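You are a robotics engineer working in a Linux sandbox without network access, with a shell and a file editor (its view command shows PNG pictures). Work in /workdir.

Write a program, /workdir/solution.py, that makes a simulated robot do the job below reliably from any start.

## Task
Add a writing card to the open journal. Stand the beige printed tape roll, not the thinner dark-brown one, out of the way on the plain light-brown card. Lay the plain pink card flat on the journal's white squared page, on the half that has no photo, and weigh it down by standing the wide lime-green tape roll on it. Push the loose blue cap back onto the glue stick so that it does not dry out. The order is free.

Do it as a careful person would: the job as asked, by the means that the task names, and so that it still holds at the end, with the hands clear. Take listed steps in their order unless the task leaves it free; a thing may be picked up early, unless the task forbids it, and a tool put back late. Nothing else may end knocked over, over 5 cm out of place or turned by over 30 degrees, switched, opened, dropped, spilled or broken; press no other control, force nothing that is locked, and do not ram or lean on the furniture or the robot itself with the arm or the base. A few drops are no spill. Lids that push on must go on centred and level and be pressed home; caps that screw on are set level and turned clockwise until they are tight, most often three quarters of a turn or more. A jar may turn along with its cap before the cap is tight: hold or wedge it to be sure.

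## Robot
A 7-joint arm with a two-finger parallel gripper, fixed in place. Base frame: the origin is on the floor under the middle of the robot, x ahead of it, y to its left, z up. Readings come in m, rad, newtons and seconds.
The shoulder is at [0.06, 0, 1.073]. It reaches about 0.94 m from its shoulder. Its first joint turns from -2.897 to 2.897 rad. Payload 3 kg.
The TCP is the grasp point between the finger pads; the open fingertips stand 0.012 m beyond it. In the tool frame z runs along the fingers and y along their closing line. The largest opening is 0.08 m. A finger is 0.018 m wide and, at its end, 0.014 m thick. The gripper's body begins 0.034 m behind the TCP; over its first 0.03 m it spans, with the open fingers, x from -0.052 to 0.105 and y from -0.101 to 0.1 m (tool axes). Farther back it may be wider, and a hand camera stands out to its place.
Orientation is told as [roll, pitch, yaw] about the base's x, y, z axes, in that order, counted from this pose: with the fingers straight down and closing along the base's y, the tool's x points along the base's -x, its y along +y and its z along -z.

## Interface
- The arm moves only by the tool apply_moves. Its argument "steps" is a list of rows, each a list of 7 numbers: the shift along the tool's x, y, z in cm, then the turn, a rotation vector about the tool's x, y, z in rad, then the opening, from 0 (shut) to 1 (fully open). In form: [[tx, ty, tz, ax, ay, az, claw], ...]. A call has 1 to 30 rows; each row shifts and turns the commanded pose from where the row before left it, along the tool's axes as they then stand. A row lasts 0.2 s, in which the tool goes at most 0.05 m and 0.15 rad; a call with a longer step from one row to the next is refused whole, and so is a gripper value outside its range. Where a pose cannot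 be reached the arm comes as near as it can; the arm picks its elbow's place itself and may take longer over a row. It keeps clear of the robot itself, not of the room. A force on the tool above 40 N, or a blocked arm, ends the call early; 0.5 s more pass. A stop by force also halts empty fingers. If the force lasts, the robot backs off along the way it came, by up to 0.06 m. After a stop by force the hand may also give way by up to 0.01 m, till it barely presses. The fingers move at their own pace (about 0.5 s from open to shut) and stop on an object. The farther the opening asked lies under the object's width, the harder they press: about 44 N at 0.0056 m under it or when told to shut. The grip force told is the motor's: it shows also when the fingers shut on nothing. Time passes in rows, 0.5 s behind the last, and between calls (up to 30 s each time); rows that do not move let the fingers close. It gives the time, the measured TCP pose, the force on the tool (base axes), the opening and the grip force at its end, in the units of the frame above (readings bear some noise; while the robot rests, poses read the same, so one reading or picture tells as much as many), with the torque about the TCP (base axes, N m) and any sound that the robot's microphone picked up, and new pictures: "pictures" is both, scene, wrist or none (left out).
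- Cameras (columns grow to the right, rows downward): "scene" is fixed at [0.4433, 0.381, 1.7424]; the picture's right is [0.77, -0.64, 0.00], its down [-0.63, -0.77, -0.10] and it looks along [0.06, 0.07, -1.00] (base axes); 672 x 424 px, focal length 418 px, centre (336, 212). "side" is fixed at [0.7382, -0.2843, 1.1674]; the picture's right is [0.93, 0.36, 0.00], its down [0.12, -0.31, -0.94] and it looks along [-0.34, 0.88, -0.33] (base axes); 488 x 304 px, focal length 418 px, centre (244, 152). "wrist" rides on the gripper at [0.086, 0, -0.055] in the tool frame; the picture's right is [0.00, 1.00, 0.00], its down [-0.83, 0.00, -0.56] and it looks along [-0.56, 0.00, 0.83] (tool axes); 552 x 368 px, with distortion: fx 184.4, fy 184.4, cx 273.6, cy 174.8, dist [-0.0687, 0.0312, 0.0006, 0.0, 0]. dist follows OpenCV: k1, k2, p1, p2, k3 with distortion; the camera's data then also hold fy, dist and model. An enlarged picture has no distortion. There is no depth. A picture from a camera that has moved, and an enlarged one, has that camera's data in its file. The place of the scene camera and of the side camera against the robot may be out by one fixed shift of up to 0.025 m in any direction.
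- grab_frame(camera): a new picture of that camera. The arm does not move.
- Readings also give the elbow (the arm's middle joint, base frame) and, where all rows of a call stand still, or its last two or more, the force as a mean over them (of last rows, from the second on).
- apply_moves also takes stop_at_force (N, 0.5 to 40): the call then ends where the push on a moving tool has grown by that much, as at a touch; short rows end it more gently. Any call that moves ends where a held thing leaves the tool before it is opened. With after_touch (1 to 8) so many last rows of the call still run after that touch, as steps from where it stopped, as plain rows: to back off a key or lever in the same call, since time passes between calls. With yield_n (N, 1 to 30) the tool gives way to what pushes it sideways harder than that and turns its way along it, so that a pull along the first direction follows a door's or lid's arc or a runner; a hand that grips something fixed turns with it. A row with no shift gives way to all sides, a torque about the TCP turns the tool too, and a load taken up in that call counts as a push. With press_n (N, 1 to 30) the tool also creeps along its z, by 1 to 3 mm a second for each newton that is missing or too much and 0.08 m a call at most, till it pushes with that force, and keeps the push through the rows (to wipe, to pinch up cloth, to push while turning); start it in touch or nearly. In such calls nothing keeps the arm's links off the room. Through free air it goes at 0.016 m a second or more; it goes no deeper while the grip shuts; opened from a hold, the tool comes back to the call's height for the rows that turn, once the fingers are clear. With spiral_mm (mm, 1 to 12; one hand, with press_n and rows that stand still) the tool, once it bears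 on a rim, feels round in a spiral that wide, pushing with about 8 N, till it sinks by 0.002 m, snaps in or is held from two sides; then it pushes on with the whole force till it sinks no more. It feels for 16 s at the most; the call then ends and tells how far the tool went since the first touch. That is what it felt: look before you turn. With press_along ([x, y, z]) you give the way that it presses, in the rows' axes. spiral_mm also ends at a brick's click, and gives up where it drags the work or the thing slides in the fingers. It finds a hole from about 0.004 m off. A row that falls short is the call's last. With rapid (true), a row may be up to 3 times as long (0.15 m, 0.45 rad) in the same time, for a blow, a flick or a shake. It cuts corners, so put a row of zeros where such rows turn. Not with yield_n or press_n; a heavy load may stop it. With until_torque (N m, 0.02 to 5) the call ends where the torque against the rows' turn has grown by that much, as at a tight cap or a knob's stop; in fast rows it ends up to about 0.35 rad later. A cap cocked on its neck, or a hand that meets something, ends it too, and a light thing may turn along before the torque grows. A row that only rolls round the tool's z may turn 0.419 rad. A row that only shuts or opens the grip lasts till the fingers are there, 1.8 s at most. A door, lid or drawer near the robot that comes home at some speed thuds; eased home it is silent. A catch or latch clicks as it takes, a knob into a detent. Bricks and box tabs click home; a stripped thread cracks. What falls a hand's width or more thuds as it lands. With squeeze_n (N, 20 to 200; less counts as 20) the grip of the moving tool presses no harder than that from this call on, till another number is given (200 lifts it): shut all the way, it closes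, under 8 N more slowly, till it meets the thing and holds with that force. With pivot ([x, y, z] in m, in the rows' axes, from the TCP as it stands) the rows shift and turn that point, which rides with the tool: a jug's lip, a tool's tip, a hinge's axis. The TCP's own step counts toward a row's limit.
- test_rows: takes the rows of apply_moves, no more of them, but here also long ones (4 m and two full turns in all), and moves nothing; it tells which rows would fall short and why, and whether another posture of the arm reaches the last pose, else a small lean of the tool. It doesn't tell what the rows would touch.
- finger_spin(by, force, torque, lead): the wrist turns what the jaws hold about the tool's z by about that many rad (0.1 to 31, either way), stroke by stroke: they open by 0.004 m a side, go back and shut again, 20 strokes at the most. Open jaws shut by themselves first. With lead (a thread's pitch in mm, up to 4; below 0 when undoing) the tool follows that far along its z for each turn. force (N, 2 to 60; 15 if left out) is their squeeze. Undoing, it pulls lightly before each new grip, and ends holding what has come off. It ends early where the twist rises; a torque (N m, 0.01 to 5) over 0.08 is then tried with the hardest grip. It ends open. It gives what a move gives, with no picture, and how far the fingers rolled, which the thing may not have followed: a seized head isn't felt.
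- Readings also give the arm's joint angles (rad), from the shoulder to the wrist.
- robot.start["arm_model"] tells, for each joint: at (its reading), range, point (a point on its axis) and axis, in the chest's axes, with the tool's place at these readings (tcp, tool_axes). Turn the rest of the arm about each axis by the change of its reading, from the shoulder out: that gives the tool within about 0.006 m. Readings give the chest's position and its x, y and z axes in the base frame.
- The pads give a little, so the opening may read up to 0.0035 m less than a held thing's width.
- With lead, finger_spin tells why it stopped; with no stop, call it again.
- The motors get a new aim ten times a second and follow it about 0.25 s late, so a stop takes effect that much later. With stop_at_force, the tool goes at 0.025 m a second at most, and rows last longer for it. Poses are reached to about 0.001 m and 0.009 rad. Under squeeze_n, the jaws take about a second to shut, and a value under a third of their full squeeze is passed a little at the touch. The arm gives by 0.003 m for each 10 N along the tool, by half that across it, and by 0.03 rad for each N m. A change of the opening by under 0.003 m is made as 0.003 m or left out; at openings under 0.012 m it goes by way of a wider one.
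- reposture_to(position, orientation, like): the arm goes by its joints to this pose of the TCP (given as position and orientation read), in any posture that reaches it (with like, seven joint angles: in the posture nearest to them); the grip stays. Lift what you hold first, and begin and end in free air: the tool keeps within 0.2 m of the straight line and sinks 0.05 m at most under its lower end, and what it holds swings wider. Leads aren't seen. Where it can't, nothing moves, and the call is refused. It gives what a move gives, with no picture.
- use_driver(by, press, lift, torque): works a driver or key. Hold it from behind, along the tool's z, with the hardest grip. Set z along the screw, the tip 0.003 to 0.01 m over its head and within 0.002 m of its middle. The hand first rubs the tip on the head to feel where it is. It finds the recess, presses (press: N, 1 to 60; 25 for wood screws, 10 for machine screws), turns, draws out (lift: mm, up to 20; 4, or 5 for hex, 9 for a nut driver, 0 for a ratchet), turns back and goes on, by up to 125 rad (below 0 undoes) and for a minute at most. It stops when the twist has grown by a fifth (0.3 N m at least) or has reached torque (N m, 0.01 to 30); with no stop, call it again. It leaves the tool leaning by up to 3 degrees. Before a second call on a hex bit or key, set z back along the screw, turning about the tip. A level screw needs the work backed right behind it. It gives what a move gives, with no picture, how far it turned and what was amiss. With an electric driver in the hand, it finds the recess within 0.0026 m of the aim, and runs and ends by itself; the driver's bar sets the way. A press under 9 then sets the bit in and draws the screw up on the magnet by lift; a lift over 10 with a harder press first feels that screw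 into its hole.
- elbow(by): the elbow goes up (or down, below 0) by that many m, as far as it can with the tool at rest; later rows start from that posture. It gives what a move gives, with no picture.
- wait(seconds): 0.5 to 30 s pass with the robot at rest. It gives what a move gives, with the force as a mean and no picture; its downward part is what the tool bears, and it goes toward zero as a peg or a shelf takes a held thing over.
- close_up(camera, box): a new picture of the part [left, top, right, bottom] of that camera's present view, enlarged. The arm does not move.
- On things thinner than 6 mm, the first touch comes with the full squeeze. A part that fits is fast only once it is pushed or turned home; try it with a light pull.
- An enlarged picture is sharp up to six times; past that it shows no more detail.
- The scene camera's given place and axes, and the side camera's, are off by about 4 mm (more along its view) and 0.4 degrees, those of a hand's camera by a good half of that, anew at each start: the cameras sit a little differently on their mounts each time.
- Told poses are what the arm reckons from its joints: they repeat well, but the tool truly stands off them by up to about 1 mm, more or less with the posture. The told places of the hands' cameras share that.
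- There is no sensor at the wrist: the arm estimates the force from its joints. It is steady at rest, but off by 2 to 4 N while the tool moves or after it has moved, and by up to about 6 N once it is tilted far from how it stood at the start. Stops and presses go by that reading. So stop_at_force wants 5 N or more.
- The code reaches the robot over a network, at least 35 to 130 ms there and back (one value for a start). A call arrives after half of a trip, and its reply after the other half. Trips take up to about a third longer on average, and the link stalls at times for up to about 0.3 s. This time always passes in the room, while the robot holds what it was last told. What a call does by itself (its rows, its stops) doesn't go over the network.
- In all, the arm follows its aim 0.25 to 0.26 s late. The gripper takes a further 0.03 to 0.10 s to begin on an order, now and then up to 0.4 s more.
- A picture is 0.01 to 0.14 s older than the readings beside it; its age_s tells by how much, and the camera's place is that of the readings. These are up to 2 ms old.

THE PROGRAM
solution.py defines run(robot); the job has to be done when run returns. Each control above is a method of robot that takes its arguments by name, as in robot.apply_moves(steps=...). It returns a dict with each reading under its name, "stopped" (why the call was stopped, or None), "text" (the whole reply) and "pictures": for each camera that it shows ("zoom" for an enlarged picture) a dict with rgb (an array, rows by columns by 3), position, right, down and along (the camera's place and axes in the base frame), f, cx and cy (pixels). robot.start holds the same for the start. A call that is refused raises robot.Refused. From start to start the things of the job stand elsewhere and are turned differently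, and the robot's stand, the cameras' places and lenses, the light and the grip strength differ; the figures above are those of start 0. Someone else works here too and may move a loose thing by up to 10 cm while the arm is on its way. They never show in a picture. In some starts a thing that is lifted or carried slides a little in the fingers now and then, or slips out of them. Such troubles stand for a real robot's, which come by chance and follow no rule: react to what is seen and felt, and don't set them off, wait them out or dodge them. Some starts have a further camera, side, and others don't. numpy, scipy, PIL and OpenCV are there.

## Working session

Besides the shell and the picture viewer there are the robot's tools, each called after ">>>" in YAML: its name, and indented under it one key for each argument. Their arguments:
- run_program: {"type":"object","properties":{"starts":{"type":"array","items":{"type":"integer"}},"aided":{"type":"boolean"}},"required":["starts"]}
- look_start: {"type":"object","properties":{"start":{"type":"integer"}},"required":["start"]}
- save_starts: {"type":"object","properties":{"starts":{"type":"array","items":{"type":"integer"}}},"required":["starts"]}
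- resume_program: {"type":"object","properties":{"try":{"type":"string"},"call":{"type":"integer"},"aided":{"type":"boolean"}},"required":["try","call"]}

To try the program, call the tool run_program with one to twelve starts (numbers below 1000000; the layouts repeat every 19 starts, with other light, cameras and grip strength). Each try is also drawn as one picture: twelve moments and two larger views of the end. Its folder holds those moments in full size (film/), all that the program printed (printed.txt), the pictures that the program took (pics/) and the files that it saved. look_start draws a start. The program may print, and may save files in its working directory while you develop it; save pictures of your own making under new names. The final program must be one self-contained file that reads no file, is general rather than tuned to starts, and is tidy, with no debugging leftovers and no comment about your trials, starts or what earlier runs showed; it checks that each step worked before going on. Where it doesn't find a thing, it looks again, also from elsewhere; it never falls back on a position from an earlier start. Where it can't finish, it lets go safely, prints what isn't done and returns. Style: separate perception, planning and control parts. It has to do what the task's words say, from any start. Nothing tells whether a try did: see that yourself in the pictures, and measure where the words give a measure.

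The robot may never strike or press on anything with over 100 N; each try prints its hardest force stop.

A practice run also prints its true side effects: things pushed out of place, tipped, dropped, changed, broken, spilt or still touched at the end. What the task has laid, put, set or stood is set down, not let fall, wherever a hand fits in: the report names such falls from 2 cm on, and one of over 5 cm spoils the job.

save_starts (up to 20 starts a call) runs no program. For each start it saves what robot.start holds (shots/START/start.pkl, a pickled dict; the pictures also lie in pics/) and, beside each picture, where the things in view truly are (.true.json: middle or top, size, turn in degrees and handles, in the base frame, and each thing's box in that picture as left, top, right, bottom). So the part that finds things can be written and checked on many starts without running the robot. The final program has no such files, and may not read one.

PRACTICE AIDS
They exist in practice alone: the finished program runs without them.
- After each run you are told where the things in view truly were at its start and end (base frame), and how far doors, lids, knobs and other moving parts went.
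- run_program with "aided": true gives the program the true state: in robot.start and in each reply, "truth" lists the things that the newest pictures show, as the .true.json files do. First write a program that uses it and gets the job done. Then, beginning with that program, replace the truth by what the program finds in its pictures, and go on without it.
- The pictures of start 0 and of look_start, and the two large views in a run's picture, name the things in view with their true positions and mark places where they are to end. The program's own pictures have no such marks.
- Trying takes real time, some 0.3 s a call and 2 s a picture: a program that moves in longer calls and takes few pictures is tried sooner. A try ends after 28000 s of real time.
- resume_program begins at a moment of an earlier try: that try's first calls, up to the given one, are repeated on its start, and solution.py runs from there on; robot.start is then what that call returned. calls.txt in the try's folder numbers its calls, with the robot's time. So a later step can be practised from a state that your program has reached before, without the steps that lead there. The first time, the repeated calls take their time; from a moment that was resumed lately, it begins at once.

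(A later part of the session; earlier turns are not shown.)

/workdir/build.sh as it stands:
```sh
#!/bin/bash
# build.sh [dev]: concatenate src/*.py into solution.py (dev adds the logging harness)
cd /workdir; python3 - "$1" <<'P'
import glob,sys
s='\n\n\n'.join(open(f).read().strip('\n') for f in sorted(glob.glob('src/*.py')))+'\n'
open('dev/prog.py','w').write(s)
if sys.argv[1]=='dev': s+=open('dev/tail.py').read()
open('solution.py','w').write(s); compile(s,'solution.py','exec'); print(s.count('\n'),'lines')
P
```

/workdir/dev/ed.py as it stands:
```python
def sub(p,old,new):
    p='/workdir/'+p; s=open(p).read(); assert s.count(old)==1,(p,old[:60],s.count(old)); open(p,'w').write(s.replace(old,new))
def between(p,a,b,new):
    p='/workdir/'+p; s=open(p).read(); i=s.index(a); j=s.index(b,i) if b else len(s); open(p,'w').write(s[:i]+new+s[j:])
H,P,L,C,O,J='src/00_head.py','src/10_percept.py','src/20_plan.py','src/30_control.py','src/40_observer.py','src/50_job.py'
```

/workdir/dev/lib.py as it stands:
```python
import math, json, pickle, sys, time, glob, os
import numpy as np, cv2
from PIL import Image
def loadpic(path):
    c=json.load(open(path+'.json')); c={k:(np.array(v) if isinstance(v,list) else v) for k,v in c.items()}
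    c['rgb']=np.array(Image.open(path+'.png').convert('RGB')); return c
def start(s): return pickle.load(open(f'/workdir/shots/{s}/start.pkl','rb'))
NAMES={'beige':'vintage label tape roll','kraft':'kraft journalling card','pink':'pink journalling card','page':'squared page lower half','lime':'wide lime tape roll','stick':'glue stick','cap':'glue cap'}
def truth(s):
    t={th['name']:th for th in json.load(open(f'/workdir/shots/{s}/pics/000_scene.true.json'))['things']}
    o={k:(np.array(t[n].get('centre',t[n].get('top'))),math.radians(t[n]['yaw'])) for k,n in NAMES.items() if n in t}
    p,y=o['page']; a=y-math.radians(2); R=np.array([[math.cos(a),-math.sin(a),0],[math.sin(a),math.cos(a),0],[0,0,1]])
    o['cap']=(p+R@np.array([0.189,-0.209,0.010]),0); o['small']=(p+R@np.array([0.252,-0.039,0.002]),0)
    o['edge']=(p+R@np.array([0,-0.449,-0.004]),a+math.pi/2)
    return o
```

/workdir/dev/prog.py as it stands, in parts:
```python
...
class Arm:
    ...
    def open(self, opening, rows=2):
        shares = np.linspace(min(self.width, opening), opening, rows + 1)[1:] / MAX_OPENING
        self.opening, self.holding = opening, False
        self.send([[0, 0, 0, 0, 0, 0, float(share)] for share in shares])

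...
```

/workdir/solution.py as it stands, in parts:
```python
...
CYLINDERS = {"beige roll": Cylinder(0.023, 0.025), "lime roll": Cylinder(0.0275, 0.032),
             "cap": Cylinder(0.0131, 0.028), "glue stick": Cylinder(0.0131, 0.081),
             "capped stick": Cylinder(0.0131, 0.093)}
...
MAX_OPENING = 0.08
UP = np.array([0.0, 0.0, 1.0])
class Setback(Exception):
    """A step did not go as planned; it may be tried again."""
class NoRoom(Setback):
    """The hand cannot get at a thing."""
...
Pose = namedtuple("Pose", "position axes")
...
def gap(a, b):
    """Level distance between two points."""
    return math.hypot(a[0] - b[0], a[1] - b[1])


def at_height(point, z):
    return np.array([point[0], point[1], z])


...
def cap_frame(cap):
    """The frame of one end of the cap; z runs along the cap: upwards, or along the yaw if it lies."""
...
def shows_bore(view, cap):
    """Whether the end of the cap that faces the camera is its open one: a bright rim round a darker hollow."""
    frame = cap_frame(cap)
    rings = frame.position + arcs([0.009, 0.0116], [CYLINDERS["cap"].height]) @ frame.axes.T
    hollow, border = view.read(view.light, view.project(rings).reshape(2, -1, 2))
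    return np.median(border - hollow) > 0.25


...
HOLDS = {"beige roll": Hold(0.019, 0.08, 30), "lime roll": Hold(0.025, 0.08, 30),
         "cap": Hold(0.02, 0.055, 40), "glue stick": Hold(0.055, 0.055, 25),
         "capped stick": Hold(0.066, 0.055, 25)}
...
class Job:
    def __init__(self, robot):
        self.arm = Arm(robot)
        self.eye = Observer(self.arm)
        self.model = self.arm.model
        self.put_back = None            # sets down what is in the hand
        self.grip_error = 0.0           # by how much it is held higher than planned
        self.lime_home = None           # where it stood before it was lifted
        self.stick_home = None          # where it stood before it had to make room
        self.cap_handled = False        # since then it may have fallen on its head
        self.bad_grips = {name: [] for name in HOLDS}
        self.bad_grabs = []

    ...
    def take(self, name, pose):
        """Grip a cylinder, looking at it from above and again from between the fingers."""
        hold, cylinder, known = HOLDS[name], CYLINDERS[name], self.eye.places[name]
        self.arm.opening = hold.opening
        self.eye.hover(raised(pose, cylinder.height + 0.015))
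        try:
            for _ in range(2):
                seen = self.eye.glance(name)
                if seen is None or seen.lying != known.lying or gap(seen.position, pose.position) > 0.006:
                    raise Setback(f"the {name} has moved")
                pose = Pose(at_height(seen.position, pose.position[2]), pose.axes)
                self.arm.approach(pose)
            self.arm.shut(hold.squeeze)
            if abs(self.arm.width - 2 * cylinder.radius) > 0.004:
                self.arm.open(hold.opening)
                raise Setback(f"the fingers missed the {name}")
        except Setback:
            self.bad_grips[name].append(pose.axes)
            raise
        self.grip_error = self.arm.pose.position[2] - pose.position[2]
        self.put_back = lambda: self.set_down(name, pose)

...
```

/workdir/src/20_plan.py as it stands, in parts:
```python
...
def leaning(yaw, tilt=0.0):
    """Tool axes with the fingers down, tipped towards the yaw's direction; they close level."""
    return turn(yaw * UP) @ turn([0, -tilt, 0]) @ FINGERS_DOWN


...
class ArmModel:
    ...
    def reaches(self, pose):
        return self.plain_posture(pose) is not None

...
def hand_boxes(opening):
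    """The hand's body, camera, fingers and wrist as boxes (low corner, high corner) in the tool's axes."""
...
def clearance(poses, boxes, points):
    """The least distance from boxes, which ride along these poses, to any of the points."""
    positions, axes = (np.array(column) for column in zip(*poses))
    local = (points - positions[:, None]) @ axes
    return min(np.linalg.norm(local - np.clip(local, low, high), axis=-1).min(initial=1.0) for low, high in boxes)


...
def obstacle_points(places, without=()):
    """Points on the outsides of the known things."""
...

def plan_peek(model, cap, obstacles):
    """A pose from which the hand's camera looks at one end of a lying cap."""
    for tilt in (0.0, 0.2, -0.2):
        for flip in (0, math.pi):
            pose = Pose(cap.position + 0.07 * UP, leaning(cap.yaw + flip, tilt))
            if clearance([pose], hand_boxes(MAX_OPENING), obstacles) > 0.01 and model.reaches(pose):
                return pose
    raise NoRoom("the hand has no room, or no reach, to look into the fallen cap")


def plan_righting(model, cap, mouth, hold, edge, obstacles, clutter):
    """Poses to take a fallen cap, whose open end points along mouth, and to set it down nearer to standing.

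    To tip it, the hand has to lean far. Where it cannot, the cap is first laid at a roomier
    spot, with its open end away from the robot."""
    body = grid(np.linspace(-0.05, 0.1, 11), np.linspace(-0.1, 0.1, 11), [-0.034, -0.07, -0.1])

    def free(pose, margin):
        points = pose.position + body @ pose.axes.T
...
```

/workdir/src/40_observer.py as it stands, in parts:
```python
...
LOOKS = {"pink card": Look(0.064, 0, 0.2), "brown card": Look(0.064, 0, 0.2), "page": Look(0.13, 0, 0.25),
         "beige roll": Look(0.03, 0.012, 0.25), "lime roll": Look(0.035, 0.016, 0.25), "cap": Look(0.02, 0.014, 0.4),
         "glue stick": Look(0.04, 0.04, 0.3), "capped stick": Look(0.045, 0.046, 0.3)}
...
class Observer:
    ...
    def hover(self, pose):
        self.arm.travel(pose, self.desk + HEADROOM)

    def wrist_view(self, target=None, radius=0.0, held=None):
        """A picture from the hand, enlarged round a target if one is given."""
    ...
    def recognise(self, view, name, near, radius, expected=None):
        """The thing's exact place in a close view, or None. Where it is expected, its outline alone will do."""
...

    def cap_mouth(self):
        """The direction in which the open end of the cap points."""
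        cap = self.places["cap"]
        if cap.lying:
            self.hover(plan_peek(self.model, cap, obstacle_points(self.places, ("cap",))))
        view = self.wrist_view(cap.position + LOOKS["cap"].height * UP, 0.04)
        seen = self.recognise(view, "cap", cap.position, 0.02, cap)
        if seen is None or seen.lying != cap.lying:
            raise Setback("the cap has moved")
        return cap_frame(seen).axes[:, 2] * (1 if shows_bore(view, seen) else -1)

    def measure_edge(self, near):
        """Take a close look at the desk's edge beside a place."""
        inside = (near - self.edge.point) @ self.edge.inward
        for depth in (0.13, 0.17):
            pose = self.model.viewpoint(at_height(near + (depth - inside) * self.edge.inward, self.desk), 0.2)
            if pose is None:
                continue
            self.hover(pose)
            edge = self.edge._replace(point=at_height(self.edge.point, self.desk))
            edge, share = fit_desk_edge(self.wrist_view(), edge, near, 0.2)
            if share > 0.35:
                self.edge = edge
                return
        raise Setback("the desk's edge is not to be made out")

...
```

```bash
cd /workdir; sed -n '/#13[5-9] /,$p' runs/041_start14/log.txt | sed 's/stopped in row [0-9]*: the force on the tool changed.*/TOUCH/' | cut -c1-150 | head -50; echo; sed -n '/#8[2-9] /,$p' runs/041_start1/log.txt | cut -c1-150 | head -24; echo; sed -n '/#9[5-9] /,$p' runs/041_start6/log.txt | cut -c1-150 | head -50; cat dev/v.py
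```

```text
  #135 apply 3 {'squeeze_n': 25} t 199.7 [0.4107, -0.5311, 0.8055] F [-0.3, 0.8, 0.0] w 0.0255 q-0.1,0.1 
   TRUE glue stic [0.351, -0.427, 0.794] 52.0 0
  #136 apply 21  t 204.6 [0.3517, -0.4265, 0.8085] F [-0.4, -1.0, -0.1] w 0.0255 q-0.2,0.1 
set_down glue stick
  #137 apply 1  t 205.4 [0.3509, -0.4275, 0.8084] F [-0.2, -0.7, -0.2] w 0.0255 q-0.2,0.1 
   TRUE glue stic [0.351, -0.429, 0.79] 51.0 0
  #138 apply 9 {'stop_at_force': 5} t 207.8 [0.3515, -0.4281, 0.8057] F [-0.2, 0.0, 2.6] w 0.0255 q-0.1,0.2 
  #139 apply 2  t 209.2 [0.3511, -0.4274, 0.8053] F [-0.1, 0.1, 0.4] w 0.0555 q-0.1,0.2 
  #140 apply 3  t 210.4 [0.3512, -0.4276, 0.8445] F [-0.5, 0.2, 0.2] w 0.0555 q-0.2,0.1 
PRINT Setback: the hand has no room, or no reach, to look into the fallen cap
recover
  #141 apply 2  t 211.6 [0.3513, -0.4277, 0.8445] F [-0.6, 0.3, 0.2] w 0.0655 q-0.2,0.1 
  #142 apply 3  t 212.8 [0.3508, -0.4278, 0.9038] F [-0.2, 1.1, -0.1] w 0.0655 q-0.2,0.1 
cap_stick
locate glue stick
  #143 apply 2  t 213.8 [0.3294, -0.3938, 0.9007] F [-1.4, -1.0, 1.2] w 0.0655 q-0.2,0.0 
  #144 SEE glue stick [ 0.3503 -0.4285  0.7504] 125.1 score 0.94  err [-0.7  0.5]
locate cap
  #145 apply 6  t 215.8 [0.4276, -0.5567, 0.8981] F [-1.5, 0.1, 0.5] w 0.0655 q-0.2,0.1 
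  #146 SEE cap [ 0.4352 -0.567   0.7504] 87.9 score 0.65 LYING err [-0.8  1. ]
  #148 apply 21  t 221.8 [0.4351, -0.5674, 0.8728] F [-1.0, 0.0, 0.5] w 0.0655 q0.3,-0.2 
  #149 apply 3  t 223.1 [0.4357, -0.5662, 0.8209] F [0.4, 0.8, 1.0] w 0.0655 q0.2,-0.2 
  #150 SEE cap [ 0.436  -0.5682  0.7504] -91.6 score 0.65 LYING err [ 0.  -0.2]
take cap
  #151 apply 2  t 225.2 [0.4357, -0.5659, 0.8852] F [-0.9, 0.3, -0.1] w 0.0551 q0.3,-0.2 
  #152 apply 29  t 231.6 [0.4352, -0.567, 0.8867] F [-0.3, 0.4, 0.2] w 0.0551 q-0.5,0.1 
  #153 apply 4  t 233.0 [0.4354, -0.5659, 0.8098] F [0.8, -0.3, 1.1] w 0.0551 q-0.5,0.1 
  #154 SEE cap [ 0.435  -0.5667  0.7504] 88.5 score 0.65 LYING err [-1.   1.3]
  #155 apply 11 {'stop_at_force': 6} t 236.9 [0.4356, -0.5668, 0.7676] F [0.9, -0.6, 0.9] w 0.0551 q-0.4,0.2 
  #156 SEE cap None r 0.02 0.21
PRINT Setback: the cap has moved
recover
  #157 apply 2  t 239.4 [0.4355, -0.5666, 0.7676] F [1.1, -0.5, 0.9] w 0.0651 q-0.4,0.2 
  #158 apply 7  t 241.4 [0.4347, -0.5667, 0.9055] F [-0.7, -0.2, 0.7] w 0.0651 q-0.5,0.1 
cap_stick
locate glue stick
  #159 apply 8  t 243.7 [0.3286, -0.3955, 0.9012] F [-0.5, -0.5, -0.4] w 0.0651 q-0.4,0.1 
  #160 SEE glue stick [ 0.3503 -0.4285  0.7504] 126.4 score 0.92  err [-0.7  0.5]
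locate cap
  #161 apply 6  t 245.8 [0.4264, -0.5553, 0.8987] F [-1.2, 0.8, 1.5] w 0.0651 q-0.3,0.2 
  #162 SEE cap [ 0.4355 -0.5671  0.7504] 87.9 score 0.64 LYING err [-0.5  0.9]
  #164 apply 21  t 252.1 [0.4357, -0.5673, 0.8742] F [0.1, 0.7, 1.0] w 0.0651 q0.1,-0.1 
  #165 apply 3  t 253.3 [0.4364, -0.5673, 0.8211] F [-0.8, 0.9, 1.0] w 0.0651 q0.1,-0.1 
  #166 SEE cap [ 0.436  -0.5681  0.7504] -91.7 score 0.64 LYING err [ 0.  -0.1]
take cap
  #167 apply 2  t 256.2 [0.4349, -0.5678, 0.8853] F [0.6, 0.7, -1.3] w 0.0551 q0.1,-0.1 
  #168 apply 29  t 262.6 [0.4354, -0.5672, 0.886] F [0.5, -1.3, -0.6] w 0.0551 q-0.7,0.3 
  #169 apply 4  t 264.8 [0.4372, -0.5659, 0.811] F [0.4, -0.8, -0.8] w 0.0551 q-0.5,0.4 
  #170 SEE cap [ 0.435  -0.5666  0.7504] 88.4 score 0.64 LYING err [-1.   1.4]
  #171 apply 11 {'stop_at_force': 6} t 268.7 [0.4347, -0.5671, 0.7669] F [-0.1, 1.3, 0.8] w 0.0551 q-0.5,0.4 

  #82 SEE glue stick [0.7053 0.4974 0.7504] -141.3 score 0.84  err [0.3 1.4]
cap_stick
locate glue stick
  #83 apply 1  t 128.5 [0.6738, 0.4732, 0.9004] F [1.1, 0.1, -0.6] w 0.0552 q0.0,-0.0 
  #84 SEE glue stick [0.7051 0.4976 0.7504] -141.3 score 0.84  err [0.1 1.6]
locate cap
  #85 apply 1  t 129.6 [0.6541, 0.4816, 0.9005] F [0.1, 0.1, 0.1] w 0.0552 q-0.0,0.0 
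  #86 SEE cap [0.6644 0.4908 0.7504] -179.7 score 0.50 LYING err [-0.6  0.8]
  #88 apply 20  t 135.6 [0.6646, 0.4909, 0.8733] F [0.1, -0.1, 0.0] w 0.0552 q0.4,-0.4 
  #89 apply 3  t 136.7 [0.6643, 0.4911, 0.82] F [-1.2, 0.1, -0.4] w 0.0552 q0.4,-0.4 
  #90 SEE cap None r 0.02 0.09
PRINT Setback: the cap has moved
recover
  #91 apply 2  t 138.9 [0.6643, 0.4908, 0.8199] F [-0.9, 0.3, -0.4] w 0.0651 q0.4,-0.4 
  #92 apply 5  t 140.5 [0.6647, 0.4915, 0.903] F [0.8, -1.4, -1.4] w 0.0651 q0.4,-0.4 
cap_stick
locate glue stick
  #93 apply 20  t 145.0 [0.6733, 0.4727, 0.9017] F [0.3, -0.2, 0.7] w 0.0651 q0.0,-0.0 
  #94 SEE glue stick [0.7046 0.4971 0.7504] -141.5 score 0.84  err [-0.4  1.1]
locate cap
  #95 apply 1  t 146.7 [0.6542, 0.4814, 0.8991] F [0.2, 0.8, 1.1] w 0.0651 q0.0,-0.0 
  #96 SEE cap [0.6649 0.4909 0.7504] -179.7 score 0.49 LYING err [-0.1  0.9]
  #98 apply 20  t 152.7 [0.6644, 0.4912, 0.8731] F [0.2, 0.3, -0.3] w 0.0651 q0.4,-0.4 
  #99 apply 3  t 153.8 [0.6648, 0.4908, 0.8219] F [0.0, 0.7, -0.5] w 0.0651 q0.4,-0.4 

  #95 apply 21  t 152.3 [0.3228, -0.5033, 0.8082] F [-0.2, 0.5, -1.5] w 0.0251 q-0.1,0.1 
set_down glue stick
  #96 apply 1  t 153.1 [0.3229, -0.5033, 0.8079] F [-0.6, 0.2, -1.4] w 0.0251 q-0.1,0.1 
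  #97 apply 8 {'stop_at_force': 5} t 155.2 [0.322, -0.5028, 0.8059] F [0.2, -1.1, -0.9] w 0.0251 q-0.1,0.1 
  #98 apply 2  t 156.4 [0.3221, -0.5024, 0.8048] F [0.0, -0.6, 0.0] w 0.0552 q-0.1,0.1 
  #99 apply 3  t 157.5 [0.3219, -0.5027, 0.8445] F [0.1, 1.2, -0.8] w 0.0552 q-0.1,0.1 
PRINT Setback: the hand has no room, or no reach, to look into the fallen cap
recover
  #100 apply 2  t 158.7 [0.3225, -0.5031, 0.8448] F [0.3, 1.1, -1.6] w 0.0651 q-0.1,0.1 
  #101 apply 3  t 159.8 [0.3223, -0.5023, 0.9035] F [0.5, -0.2, -3.1] w 0.0651 q-0.1,0.0 
cap_stick
locate glue stick
  #102 apply 3  t 161.0 [0.3041, -0.4681, 0.9009] F [0.4, -0.9, -0.8] w 0.0651 q-0.1,0.0 
  #103 SEE glue stick [ 0.3227 -0.5025  0.7507] 118.8 score 0.88  err [ 0.7 -0.5]
locate cap
  #104 apply 6  t 162.8 [0.4317, -0.6036, 0.9012] F [0.0, 0.0, -0.8] w 0.0651 q-0.1,0.1 
  #105 SEE cap [ 0.4385 -0.6159  0.7507] 87.0 score 0.65 LYING err [1.5 0.1]
  #107 apply 21  t 168.7 [0.4381, -0.6154, 0.8733] F [-0.7, -0.1, -0.4] w 0.0651 q0.3,-0.3 
  #108 apply 3  t 169.8 [0.4389, -0.6154, 0.8211] F [-0.3, -0.9, -1.0] w 0.0651 q0.3,-0.3 
  #109 SEE cap [ 0.4387 -0.6159  0.7507] -92.5 score 0.65 LYING err [1.7 0.1]
take cap
  #110 apply 2  t 171.9 [0.4388, -0.6157, 0.8857] F [1.4, -0.1, -1.5] w 0.055 q0.3,-0.3 
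  #111 apply 29  t 178.3 [0.4388, -0.6154, 0.8864] F [1.0, -0.7, -0.8] w 0.055 q-0.4,0.0 
  #112 apply 4  t 179.6 [0.4387, -0.616, 0.812] F [1.1, -0.6, -0.9] w 0.055 q-0.4,0.1 
  #113 SEE cap [ 0.4382 -0.6147  0.7507] 87.8 score 0.65 LYING err [1.2 1.3]
  #114 apply 12 {'stop_at_force': 6} t 183.5 [0.4382, -0.6144, 0.7669] F [1.0, -0.6, -0.6] w 0.055 q-0.3,0.0 
  #115 SEE cap None r 0.02 0.24
PRINT Setback: the cap has moved
recover
  #116 apply 2  t 186.3 [0.4382, -0.6143, 0.7669] F [1.0, -0.5, -0.6] w 0.065 q-0.3,0.0 
  #117 apply 7  t 188.2 [0.4371, -0.6144, 0.9063] F [0.4, -0.2, -1.7] w 0.065 q-0.4,0.0 
cap_stick
locate glue stick
  #118 apply 9  t 190.6 [0.3055, -0.4672, 0.901] F [0.6, 0.4, -1.0] w 0.065 q-0.3,0.1 
  #119 SEE glue stick [ 0.3227 -0.5026  0.7507] 118.3 score 0.88  err [ 0.7 -0.6]
locate cap
  #120 apply 6  t 192.4 [0.4307, -0.6028, 0.8993] F [-0.4, -0.5, -1.8] w 0.065 q-0.2,0.2 
  #121 SEE cap [ 0.4379 -0.6147  0.7507] 86.8 score 0.67 LYING err [0.9 1.3]
  #123 apply 21  t 198.1 [0.4377, -0.6138, 0.8744] F [0.4, 0.1, -1.2] w 0.065 q0.3,-0.2 
  #124 apply 3  t 199.3 [0.4382, -0.6158, 0.8213] F [-0.7, -0.2, 0.3] w 0.065 q0.2,-0.2 
  #125 SEE cap [ 0.4387 -0.6158  0.7507] -92.5 score 0.67 LYING err [1.7 0.2]
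take cap
  #126 apply 2  t 201.3 [0.4382, -0.6151, 0.8855] F [0.1, 0.1, -1.4] w 0.055 q0.3,-0.2 
  #127 apply 29  t 207.7 [0.4382, -0.6155, 0.8875] F [0.0, -0.3, -0.4] w 0.055 q-0.5,0.1 
  #128 apply 4  t 209.0 [0.4381, -0.615, 0.81] F [1.2, 0.5, -1.2] w 0.055 q-0.4,0.2 
  #129 SEE cap [ 0.4386 -0.614   0.7507] 87.9 score 0.67 LYING err [1.6 2. ]
  #130 apply 11 {'stop_at_force': 6} t 212.8 [0.4377, -0.6144, 0.7679] F [1.8, 0.4, -0.6] w 0.055 q-0.4,0.2 
  #131 SEE cap None r 0.02 0.26
PRINT Setback: the cap has moved
recover
"""v.py run calls... : show the views of a run; with -c colour maps"""
from lib import *
from prog import *
def views(run): return {e['call']:e for e in pickle.load(open(glob.glob(f'/workdir/runs/{run}*')[0]+'/views.pkl','rb'))}
def mk(e,held=None): 
    P=Pose(*e['pose']); return View(e['pic'],P.axes@e.get('error',np.zeros(3)),hand_blockers(P,e['width'],held))
if __name__=='__main__':
    a=sys.argv[1:]; cols=[x[2:] for x in a if x.startswith('-c')]; a=[x for x in a if not x.startswith('-c')]
    V=views(a[0]); ims=[]
    for c in a[1:]:
        e=V[int(c)]; im=cv2.resize(e['pic']['rgb'],(480,320),interpolation=cv2.INTER_AREA); cv2.putText(im,c+' '+e.get('name',''),(3,14),0,0.5,(255,255,0),1); ims.append(im)
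        for k in cols:
            v=mk(e); ch=[v.colour(n)*(0.4+0.6*v.clear) for n in k.split(',')]; ch+=[0*ch[0]]*(3-len(ch)); ims.append(cv2.resize((np.dstack(ch)*255).astype(np.uint8),(480,320)))
    n=4 if len(ims)>3 else len(ims)
    while len(ims)%n: ims.append(0*ims[0])
    Image.fromarray(np.vstack([np.hstack(ims[i:i+n]) for i in range(0,len(ims),n)])).save('/workdir/view/out.png')
```

```bash
cd /workdir/dev; python3 v.py 041_start14 146 150 154 156; cp ../view/out.png ../view/a.png; python3 v.py 041_start1 86 87 90 90;  cp ../view/out.png ../view/b.png; python3 v.py 041_start6 105 109 113 115; python3 -c "
from PIL import Image; import numpy as np
Image.fromarray(np.vstack([np.array(Image.open('/workdir/view/'+n+'.png')) for n in ('a','b','out')])).save('/workdir/view/out.png')"; ls -d ../runs/041*
```

```text
../runs/041_start1
../runs/041_start14
../runs/041_start6
../runs/041_start9
```

View /workdir/view/out.png

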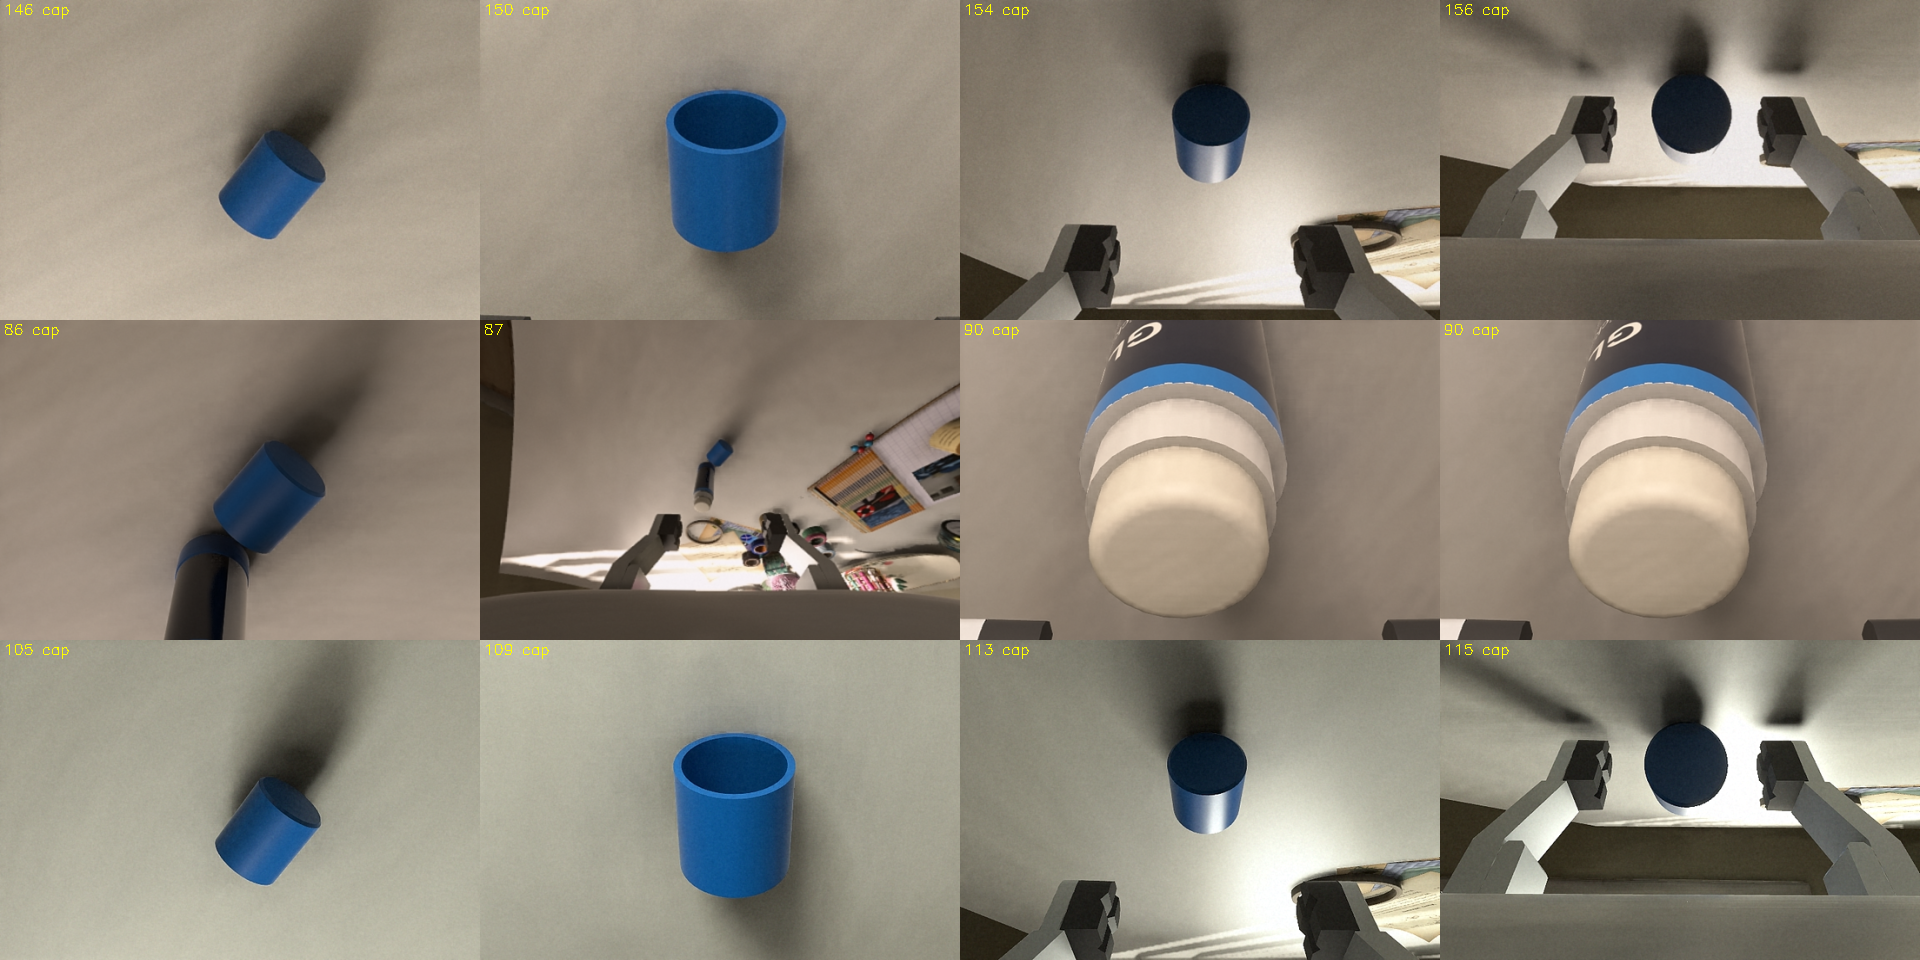

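```bash
cd /workdir; cat > /tmp/e2.py <<'EOF'
from ed import *
between(O,'    def cap_mouth(self):','    def measure_edge','''    def cap_mouth(self):
        """The direction in which the open end of the cap points."""
        cap, obstacles = self.places["cap"], obstacle_points(self.places, ("cap",))
        for pose in peek_poses(self.model, cap, obstacles) if cap.lying else [self.arm.pose]:
            self.hover(pose)
            view = self.wrist_view(cap.position + LOOKS["cap"].height * UP, 0.04)
            seen = self.recognise(view, "cap", cap.position, 0.02, cap)
            if seen and seen.lying == cap.lying:
                return cap_frame(seen).axes[:, 2] * (1 if shows_bore(view, seen) else -1)
        raise NoRoom("there is no clear view of the cap's end")

''')
between(L,'def plan_peek','def plan_righting','''def peek_poses(model, cap, obstacles):
    """Free poses from which the hand's camera looks at an end of a lying cap."""
    poses = [Pose(cap.position + 0.07 * UP, leaning(cap.yaw + flip, tilt))
             for tilt in (0.0, 0.2, -0.2) for flip in (0, math.pi)]
    return [pose for pose in poses
            if clearance([pose], hand_boxes(MAX_OPENING), obstacles) > 0.01 and model.reaches(pose)]


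''')
sub(J,'''        """Grip a cylinder, looking at it from above and again from between the fingers."""
        hold, cylinder, known = HOLDS[name], CYLINDERS[name], self.eye.places[name]
''','''        """Grip a cylinder, looking at it from above and again from between the fingers.

        If these close looks lost it before and yet it had not moved, they only count where they find it."""
        hold, cylinder, known = HOLDS[name], CYLINDERS[name], self.eye.places[name]
        misled = name in self.lost_at and gap(self.lost_at.pop(name), known.position) < 0.003
''')
sub(J,'''                if seen is None or seen.lying != known.lying or gap(seen.position, pose.position) > 0.006:
                    raise Setback(f"the {name} has moved")
                pose = Pose(at_height(seen.position, pose.position[2]), pose.axes)
''','''                if seen and seen.lying == known.lying and gap(seen.position, pose.position) < 0.006:
                    pose = Pose(at_height(seen.position, pose.position[2]), pose.axes)
                elif not misled:
                    self.lost_at[name] = known.position
                    raise Setback(f"the {name} has moved")
''')
sub(J,'''        self.bad_grips = {''','''        self.lost_at = {}               # where things should have been when the hand came down on them
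        self.bad_grips = {''')
EOF
PYTHONPATH=dev python3 /tmp/e2.py; grep -n "def cap_mouth" -A14 src/40_observer.py; grep -n "def peek_poses" -A10 src/20_plan.py;  ./build.sh dev; cat solution.py dev/y7.py > s.tmp && mv s.tmp solution.py
```

```text
144:    def cap_mouth(self):
145-        """The direction in which the open end of the cap points."""
146-        cap, obstacles = self.places["cap"], obstacle_points(self.places, ("cap",))
147-        for pose in peek_poses(self.model, cap, obstacles) if cap.lying else [self.arm.pose]:
148-            self.hover(pose)
149-            view = self.wrist_view(cap.position + LOOKS["cap"].height * UP, 0.04)
150-            seen = self.recognise(view, "cap", cap.position, 0.02, cap)
151-            if seen and seen.lying == cap.lying:
152-                return cap_frame(seen).axes[:, 2] * (1 if shows_bore(view, seen) else -1)
153-        raise NoRoom("there is no clear view of the cap's end")
154-
155-    def measure_edge(self, near):
156-        """Take a close look at the desk's edge beside a place."""
157-        inside = (near - self.edge.point) @ self.edge.inward
158-        for depth in (0.13, 0.17):
186:def peek_poses(model, cap, obstacles):
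187-    """Free poses from which the hand's camera looks at an end of a lying cap."""
188-    poses = [Pose(cap.position + 0.07 * UP, leaning(cap.yaw + flip, tilt))
189-             for tilt in (0.0, 0.2, -0.2) for flip in (0, math.pi)]
190-    return [pose for pose in poses
191-            if clearance([pose], hand_boxes(MAX_OPENING), obstacles) > 0.01 and model.reaches(pose)]
192-
193-
194-def plan_righting(model, cap, mouth, hold, edge, obstacles, clutter):
195-    """Poses to take a fallen cap, whose open end points along mouth, and to set it down nearer to standing.
196-
1827 lines
```

>>> run_program:
  starts: [14,6,1,23]
  aided: true

```text
start 14: the program ran to its end; ended at 359 s after 231 calls; force stops 0; side effects: glue stick was pushed out of place; picture: runs/042_start14/film.png
truly, at the start (base frame, m): vintage label tape roll middle [0.65, -0.347, 0.767], turned 35.0 degrees; kraft journalling card middle [0.45, -0.229, 0.75], turned -52.0 degrees; pink journalling card middle [0.307, -0.284, 0.75], turned 82.0 degrees; squared page lower half top [0.649, -0.371, 0.754], turned -88.0 degrees; wide lime tape roll middle [0.681, -0.109, 0.766], turned 67.0 degrees; glue stick middle [0.244, -0.561, 0.79], turned 52.0 degrees; glue cap middle [0.44, -0.56, 0.764], turned -90.0 degrees
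truly, at the end (base frame, m): vintage label tape roll middle [0.65, -0.347, 0.767], turned 35.0 degrees; kraft journalling card middle [0.45, -0.229, 0.75], turned -52.0 degrees; pink journalling card middle [0.342, -0.374, 0.75], turned 82.0 degrees; squared page lower half top [0.649, -0.371, 0.754], turned -88.0 degrees; wide lime tape roll middle [0.681, -0.109, 0.766], turned 67.0 degrees; glue stick middle [0.412, -0.529, 0.79], turned 51.0 degrees; glue cap middle [0.412, -0.529, 0.829], turned 159.0 degrees; bead page marker middle [0.593, -0.437, 0.755], turned to 0.4 degrees (shut -100.0, open 100.0); bead page marker middle [0.592, -0.421, 0.755], turned to 0.4 degrees (shut -100.0, open 100.0); small kraft tape roll middle [0.61, -0.623, 0.756], turned -168.0 degrees; double-sided tape roll middle [0.538, -0.738, 0.754], turned 177.0 degrees; black tape roll middle [0.669, -0.617, 0.756], turned 145.0 degrees; playground photo middle [0.611, -0.708, 0.751], its own corners [[0.549, -0.68, 0.751], [0.563, -0.756, 0.751], [0.673, -0.735, 0.751], [0.659, -0.66, 0.751]], 100% lying open; checked page middle [0.708, -0.468, 0.757], turned to -0.0 degrees (shut 0.0, open 180.0); tea-stained page middle [0.708, -0.47, 0.756], turned to -0.0 degrees (shut 0.0, open 180.0); blue page middle [0.709, -0.472, 0.755], turned to -0.0 degrees (shut 0.0, open 180.0)
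truly, parts that move: bead page marker turns from -100 (shut) to 100 (open) degrees: 0.4 at the start, 0.4 to 0.4 on the way, 0.4 at the end; bead page marker turns from -100 (shut) to 100 (open) degrees: 0.4 at the start, 0.4 to 0.4 on the way, 0.4 at the end; squared page turns from 0 (shut) to 180 (open) degrees: 180 at the start, 180 to 180 on the way, 180 at the end; journal front cover turns from 0 (shut) to 180 (open) degrees: 180 at the start, 180 to 180 on the way, 180 at the end; checked page turns from 0 (shut) to 180 (open) degrees: -0 at the start, -0 to -0 on the way, -0 at the end; tea-stained page turns from 0 (shut) to 180 (open) degrees: -0 at the start, -0 to -0 on the way, -0 at the end; blue page turns from 0 (shut) to 180 (open) degrees: -0 at the start, -0 to -0 on the way, -0 at the end; wallet flap turns from 179 (shut) to 0 (open) degrees: -0 at the start, -0 to -0 on the way, -0 at the end
lying True gap 0.044
True
True [ 0.4113 -0.5298  0.7499] True
card [-339.    97.6] -10 lime [379.4 162.9] beige [ 196.3 -124.3] | #137 the hand has no room, or no reach, to stand t; #153 the cap has moved;

start 6: the program ran to its end; ended at 291 s after 181 calls; force stops 0; side effects: glue stick was pushed out of place; picture: runs/042_start6/film.png
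truly, at the start (base frame, m): vintage label tape roll middle [0.671, -0.399, 0.767], turned -7.0 degrees; kraft journalling card middle [0.431, -0.242, 0.75], turned 106.0 degrees; pink journalling card middle [0.32, -0.307, 0.75], turned 177.0 degrees; squared page lower half top [0.649, -0.421, 0.754], turned -88.0 degrees; wide lime tape roll middle [0.681, -0.159, 0.766], turned 67.0 degrees; glue stick middle [0.296, -0.636, 0.79], turned -10.0 degrees; pen cap middle [0.499, -0.11, 0.756], turned -88.0 degrees; black journal pen middle [0.497, -0.056, 0.755], turned -88.0 degrees; meadow sticker photo middle [0.566, -0.027, 0.751], turned -90.0 degrees; beach sticker photo middle [0.566, 0.057, 0.751], turned -90.0 degrees; floral washi strip middle [0.642, -0.03, 0.751], turned -89.0 degrees; sticker liner board middle [0.63, 0.015, 0.751], turned -90.0 degrees; vintage washi strip middle [0.642, 0.06, 0.751], turned -88.0 degrees; star washi strip middle [0.678, -0.03, 0.751], turned -91.0 degrees; navy washi strip middle [0.678, 0.06, 0.751], turned -90.0 degrees; word sticker middle [0.724, -0.04, 0.751], turned -90.0 degrees
truly, at the end (base frame, m): vintage label tape roll middle [0.671, -0.399, 0.767], turned -7.0 degrees; kraft journalling card middle [0.431, -0.242, 0.75], turned 106.0 degrees; pink journalling card middle [0.32, -0.307, 0.75], turned 177.0 degrees; squared page lower half top [0.649, -0.421, 0.754], turned -88.0 degrees; wide lime tape roll middle [0.681, -0.159, 0.766], turned 67.0 degrees; glue stick middle [0.404, -0.633, 0.79], turned -11.0 degrees; glue cap middle [0.404, -0.633, 0.829], turned -144.0 degrees; bead page marker middle [0.593, -0.488, 0.755], turned to 0.4 degrees (shut -100.0, open 100.0); small kraft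 tape roll middle [0.61, -0.673, 0.756], turned -168.0 degrees; bead page marker middle [0.592, -0.471, 0.755], turned to 0.4 degrees (shut -100.0, open 100.0); double-sided tape roll middle [0.538, -0.788, 0.754], turned 177.0 degrees; playground photo middle [0.611, -0.758, 0.751], its own corners [[0.549, -0.731, 0.751], [0.563, -0.806, 0.751], [0.673, -0.785, 0.751], [0.659, -0.71, 0.751]], 100% lying open; botanical book page middle [0.608, -0.778, 0.75], its own corners [[0.52, -0.74, 0.75], [0.555, -0.858, 0.75], [0.697, -0.816, 0.75], [0.662, -0.698, 0.75]], 100% lying open; black tape roll middle [0.669, -0.667, 0.756], turned 145.0 degrees; navy tape roll middle [0.665, -0.744, 0.757], turned -74.0 degrees; tea-stained page middle [0.708, -0.52, 0.756], turned to -0.0 degrees (shut 0.0, open 180.0)
truly, parts that move: bead page marker turns from -100 (shut) to 100 (open) degrees: 0.4 at the start, 0.4 to 0.4 on the way, 0.4 at the end; bead page marker turns from -100 (shut) to 100 (open) degrees: 0.4 at the start, 0.4 to 0.4 on the way, 0.4 at the end; squared page turns from 0 (shut) to 180 (open) degrees: 180 at the start, 180 to 180 on the way, 180 at the end; journal front cover turns from 0 (shut) to 180 (open) degrees: 180 at the start, 180 to 180 on the way, 180 at the end; checked page turns from 0 (shut) to 180 (open) degrees: -0 at the start, -0 to -0 on the way, -0 at the end; tea-stained page turns from 0 (shut) to 180 (open) degrees: -0 at the start, -0 to -0 on the way, -0 at the end; blue page turns from 0 (shut) to 180 (open) degrees: -0 at the start, -0 to -0 on the way, -0 at the end; wallet flap turns from 179 (shut) to 0 (open) degrees: -0 at the start, -0 to -0 on the way, -0 at the end
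lying True gap 0.042
True
True [ 0.4052 -0.633   0.7506] True
card [-322.9  127.2] 85 lime [365.8 133.9] beige [ 233.7 -166.2] | #106 there is no clear view of the cap's end;

start 1: the program ran to its end; ended at 288 s after 193 calls; force stops 0; side effects: glue stick was pushed out of place; picture: runs/042_start1/film.png
truly, at the start (base frame, m): vintage label tape roll middle [0.451, 0.713, 0.767], turned -31.0 degrees; kraft journalling card middle [0.327, 0.509, 0.75], turned -103.0 degrees; pink journalling card middle [0.363, 0.333, 0.75], turned -77.0 degrees; squared page lower half top [0.471, 0.699, 0.754], turned 2.0 degrees; wide lime tape roll middle [0.209, 0.731, 0.766], turned 157.0 degrees; glue stick middle [0.757, 0.387, 0.79], turned 154.0 degrees; pen cap middle [0.16, 0.549, 0.756], turned 2.0 degrees; black journal pen middle [0.106, 0.547, 0.755], turned 2.0 degrees; meadow sticker photo middle [0.077, 0.616, 0.751], turned 0.0 degrees; beach sticker photo middle [-0.007, 0.616, 0.751], turned 0.0 degrees; floral washi strip middle [0.08, 0.692, 0.751], turned 1.0 degrees; sticker liner board middle [0.035, 0.68, 0.751], turned 0.0 degrees
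truly, at the end (base frame, m): vintage label tape roll middle [0.451, 0.713, 0.767], turned -31.0 degrees; kraft journalling card middle [0.327, 0.509, 0.75], turned -103.0 degrees; pink journalling card middle [0.363, 0.333, 0.75], turned -77.0 degrees; squared page lower half top [0.471, 0.699, 0.754], turned 2.0 degrees; wide lime tape roll middle [0.209, 0.731, 0.766], turned 157.0 degrees; glue stick middle [0.688, 0.448, 0.79], turned 153.0 degrees; glue cap middle [0.688, 0.448, 0.829], turned 76.0 degrees; small kraft tape roll middle [0.723, 0.66, 0.756], turned -78.0 degrees; bead page marker middle [0.537, 0.643, 0.755], turned to 0.4 degrees (shut -100.0, open 100.0); double-sided tape roll middle [0.838, 0.588, 0.754], turned -93.0 degrees; bead page marker middle [0.521, 0.642, 0.755], turned to 0.4 degrees (shut -100.0, open 100.0); playground photo middle [0.808, 0.661, 0.751], its own corners [[0.78, 0.599, 0.751], [0.856, 0.613, 0.751], [0.835, 0.723, 0.751], [0.76, 0.709, 0.751]], 100% lying open; botanical book page middle [0.828, 0.658, 0.75], its own corners [[0.79, 0.57, 0.75], [0.908, 0.605, 0.75], [0.866, 0.747, 0.75], [0.748, 0.712, 0.75]], 100% lying open; black tape roll middle [0.717, 0.719, 0.756], turned -125.0 degrees; navy tape roll middle [0.794, 0.715, 0.757], turned 16.0 degrees; tea-stained page middle [0.57, 0.758, 0.756], turned to -0.0 degrees (shut 0.0, open 180.0)
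truly, parts that move: bead page marker turns from -100 (shut) to 100 (open) degrees: 0.4 at the start, 0.4 to 0.4 on the way, 0.4 at the end; bead page marker turns from -100 (shut) to 100 (open) degrees: 0.4 at the start, 0.4 to 0.4 on the way, 0.4 at the end; squared page turns from 0 (shut) to 180 (open) degrees: 180 at the start, 180 to 180 on the way, 180 at the end; journal front cover turns from 0 (shut) to 180 (open) degrees: 180 at the start, 180 to 180 on the way, 180 at the end; checked page turns from 0 (shut) to 180 (open) degrees: -0 at the start, -0 to -0 on the way, -0 at the end; tea-stained page turns from 0 (shut) to 180 (open) degrees: -0 at the start, -0 to -0 on the way, -0 at the end; blue page turns from 0 (shut) to 180 (open) degrees: -0 at the start, -0 to -0 on the way, -0 at the end; wallet flap turns from 179 (shut) to 0 (open) degrees: -0 at the start, -0 to -0 on the way, -0 at the end
lying True gap 0.042
True
True [0.689  0.4494 0.7502] True
card [-362.9  123.2] -79 lime [403.3 140.6] beige [ 199.4 -132.3] | #103 there is no clear view of the cap's end; #119 the cap has moved; #139 it slipped out of the fingers;

start 23: the program ran to its end; ended at 299 s after 185 calls; force stops 0; side effects: glue stick was pushed out of place; picture: runs/042_start23/film.png
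truly, at the start (base frame, m): vintage label tape roll middle [0.485, 0.699, 0.767], turned 112.0 degrees; kraft journalling card middle [0.322, 0.464, 0.75], turned 156.0 degrees; pink journalling card middle [0.44, 0.406, 0.75], turned 154.0 degrees; squared page lower half top [0.471, 0.699, 0.754], turned 2.0 degrees; wide lime tape roll middle [0.209, 0.731, 0.766], turned 157.0 degrees; glue stick middle [0.726, 0.291, 0.79], turned -9.0 degrees; pen cap middle [0.16, 0.549, 0.756], turned 2.0 degrees; black journal pen middle [0.106, 0.547, 0.755], turned 2.0 degrees; meadow sticker photo middle [0.077, 0.616, 0.751], turned 0.0 degrees; beach sticker photo middle [-0.007, 0.616, 0.751], turned 0.0 degrees
truly, at the end (base frame, m): vintage label tape roll middle [0.485, 0.699, 0.767], turned 112.0 degrees; kraft journalling card middle [0.322, 0.464, 0.75], turned 156.0 degrees; pink journalling card middle [0.44, 0.406, 0.75], turned 154.0 degrees; squared page lower half top [0.471, 0.699, 0.754], turned 2.0 degrees; wide lime tape roll middle [0.209, 0.731, 0.766], turned 157.0 degrees; glue stick middle [0.699, 0.465, 0.79], turned -11.0 degrees; glue cap middle [0.699, 0.465, 0.829], turned -91.0 degrees; small kraft tape roll middle [0.723, 0.66, 0.756], turned -78.0 degrees; double-sided tape roll middle [0.838, 0.588, 0.754], turned -93.0 degrees; bead page marker middle [0.537, 0.643, 0.755], turned to 0.4 degrees (shut -100.0, open 100.0); bead page marker middle [0.521, 0.642, 0.755], turned to 0.4 degrees (shut -100.0, open 100.0); playground photo middle [0.808, 0.661, 0.751], its own corners [[0.78, 0.599, 0.751], [0.856, 0.613, 0.751], [0.835, 0.723, 0.751], [0.76, 0.709, 0.751]], 100% lying open; botanical book page middle [0.828, 0.658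, 0.75], its own corners [[0.79, 0.57, 0.75], [0.908, 0.605, 0.75], [0.866, 0.747, 0.75], [0.748, 0.712, 0.75]], 100% lying open; black tape roll middle [0.717, 0.719, 0.756], turned -125.0 degrees; navy tape roll middle [0.794, 0.715, 0.757], turned 16.0 degrees; blue page middle [0.572, 0.759, 0.755], turned to -0.0 degrees (shut 0.0, open 180.0)
truly, parts that move: bead page marker turns from -100 (shut) to 100 (open) degrees: 0.4 at the start, 0.4 to 0.4 on the way, 0.4 at the end; bead page marker turns from -100 (shut) to 100 (open) degrees: 0.4 at the start, 0.4 to 0.4 on the way, 0.4 at the end; squared page turns from 0 (shut) to 180 (open) degrees: 180 at the start, 180 to 180 on the way, 180 at the end; journal front cover turns from 0 (shut) to 180 (open) degrees: 180 at the start, 180 to 180 on the way, 180 at the end; checked page turns from 0 (shut) to 180 (open) degrees: -0 at the start, -0 to -0 on the way, -0 at the end; tea-stained page turns from 0 (shut) to 180 (open) degrees: -0 at the start, -0 to -0 on the way, -0 at the end; blue page turns from 0 (shut) to 180 (open) degrees: -0 at the start, -0 to -0 on the way, -0 at the end; wallet flap turns from 179 (shut) to 0 (open) degrees: -0 at the start, -0 to -0 on the way, -0 at the end
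lying True gap 0.043
True
True [0.699  0.4652 0.7507] True
card [-292.3   43.8] -28 lime [333.9 218.1] beige [ 228.7 -172.9] | #94 there is no clear view of the cap's end; #110 the cap has moved;
```

```bash
cd /workdir; ./build.sh; awk 'length>120{print FILENAME": "FNR": "length": "$0}' src/*.py; python3 -m pyflakes solution.py 2>&1 | head; grep -n "print\|open(" solution.py; cat build.sh
```

```text
1758 lines
src/40_observer.py: 200: 122:         self.places = {name: s._replace(position=s.position + (felt - self.desk) * UP) for name, s in self.places.items()}
src/50_job.py: 289: 129:                                lambda card: overhangs(card, edge) and plan_grab(self.model, edge, card.position, self.bad_grabs))
python3.13: No module named pyflakes
1077:    def open(self, opening, rows=2):
1371:            print("Not done:", goal.words)
1373:            print("All done.")
1381:                print("Setback:", setback)
1398:        self.try_once(lambda: self.arm.open(max(self.arm.opening, min(self.arm.width + 0.01, MAX_OPENING), 0.04)))
1407:            print("Setback:", setback)
1492:                self.arm.open(hold.opening)
1519:        self.arm.open(HOLDS[name].opening)
1662:        arm.open(MAX_OPENING, 6)
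1697:        arm.open(HOLDS["cap"].opening)
#!/bin/bash
# build.sh [dev]: concatenate src/*.py into solution.py (dev adds the logging harness)
cd /workdir; python3 - "$1" <<'P'
import glob,sys
s='\n\n\n'.join(open(f).read().strip('\n') for f in sorted(glob.glob('src/*.py')))+'\n'
open('dev/prog.py','w').write(s)
if sys.argv[1]=='dev': s+=open('dev/tail.py').read()
open('solution.py','w').write(s); compile(s,'solution.py','exec'); print(s.count('\n'),'lines')
P
```

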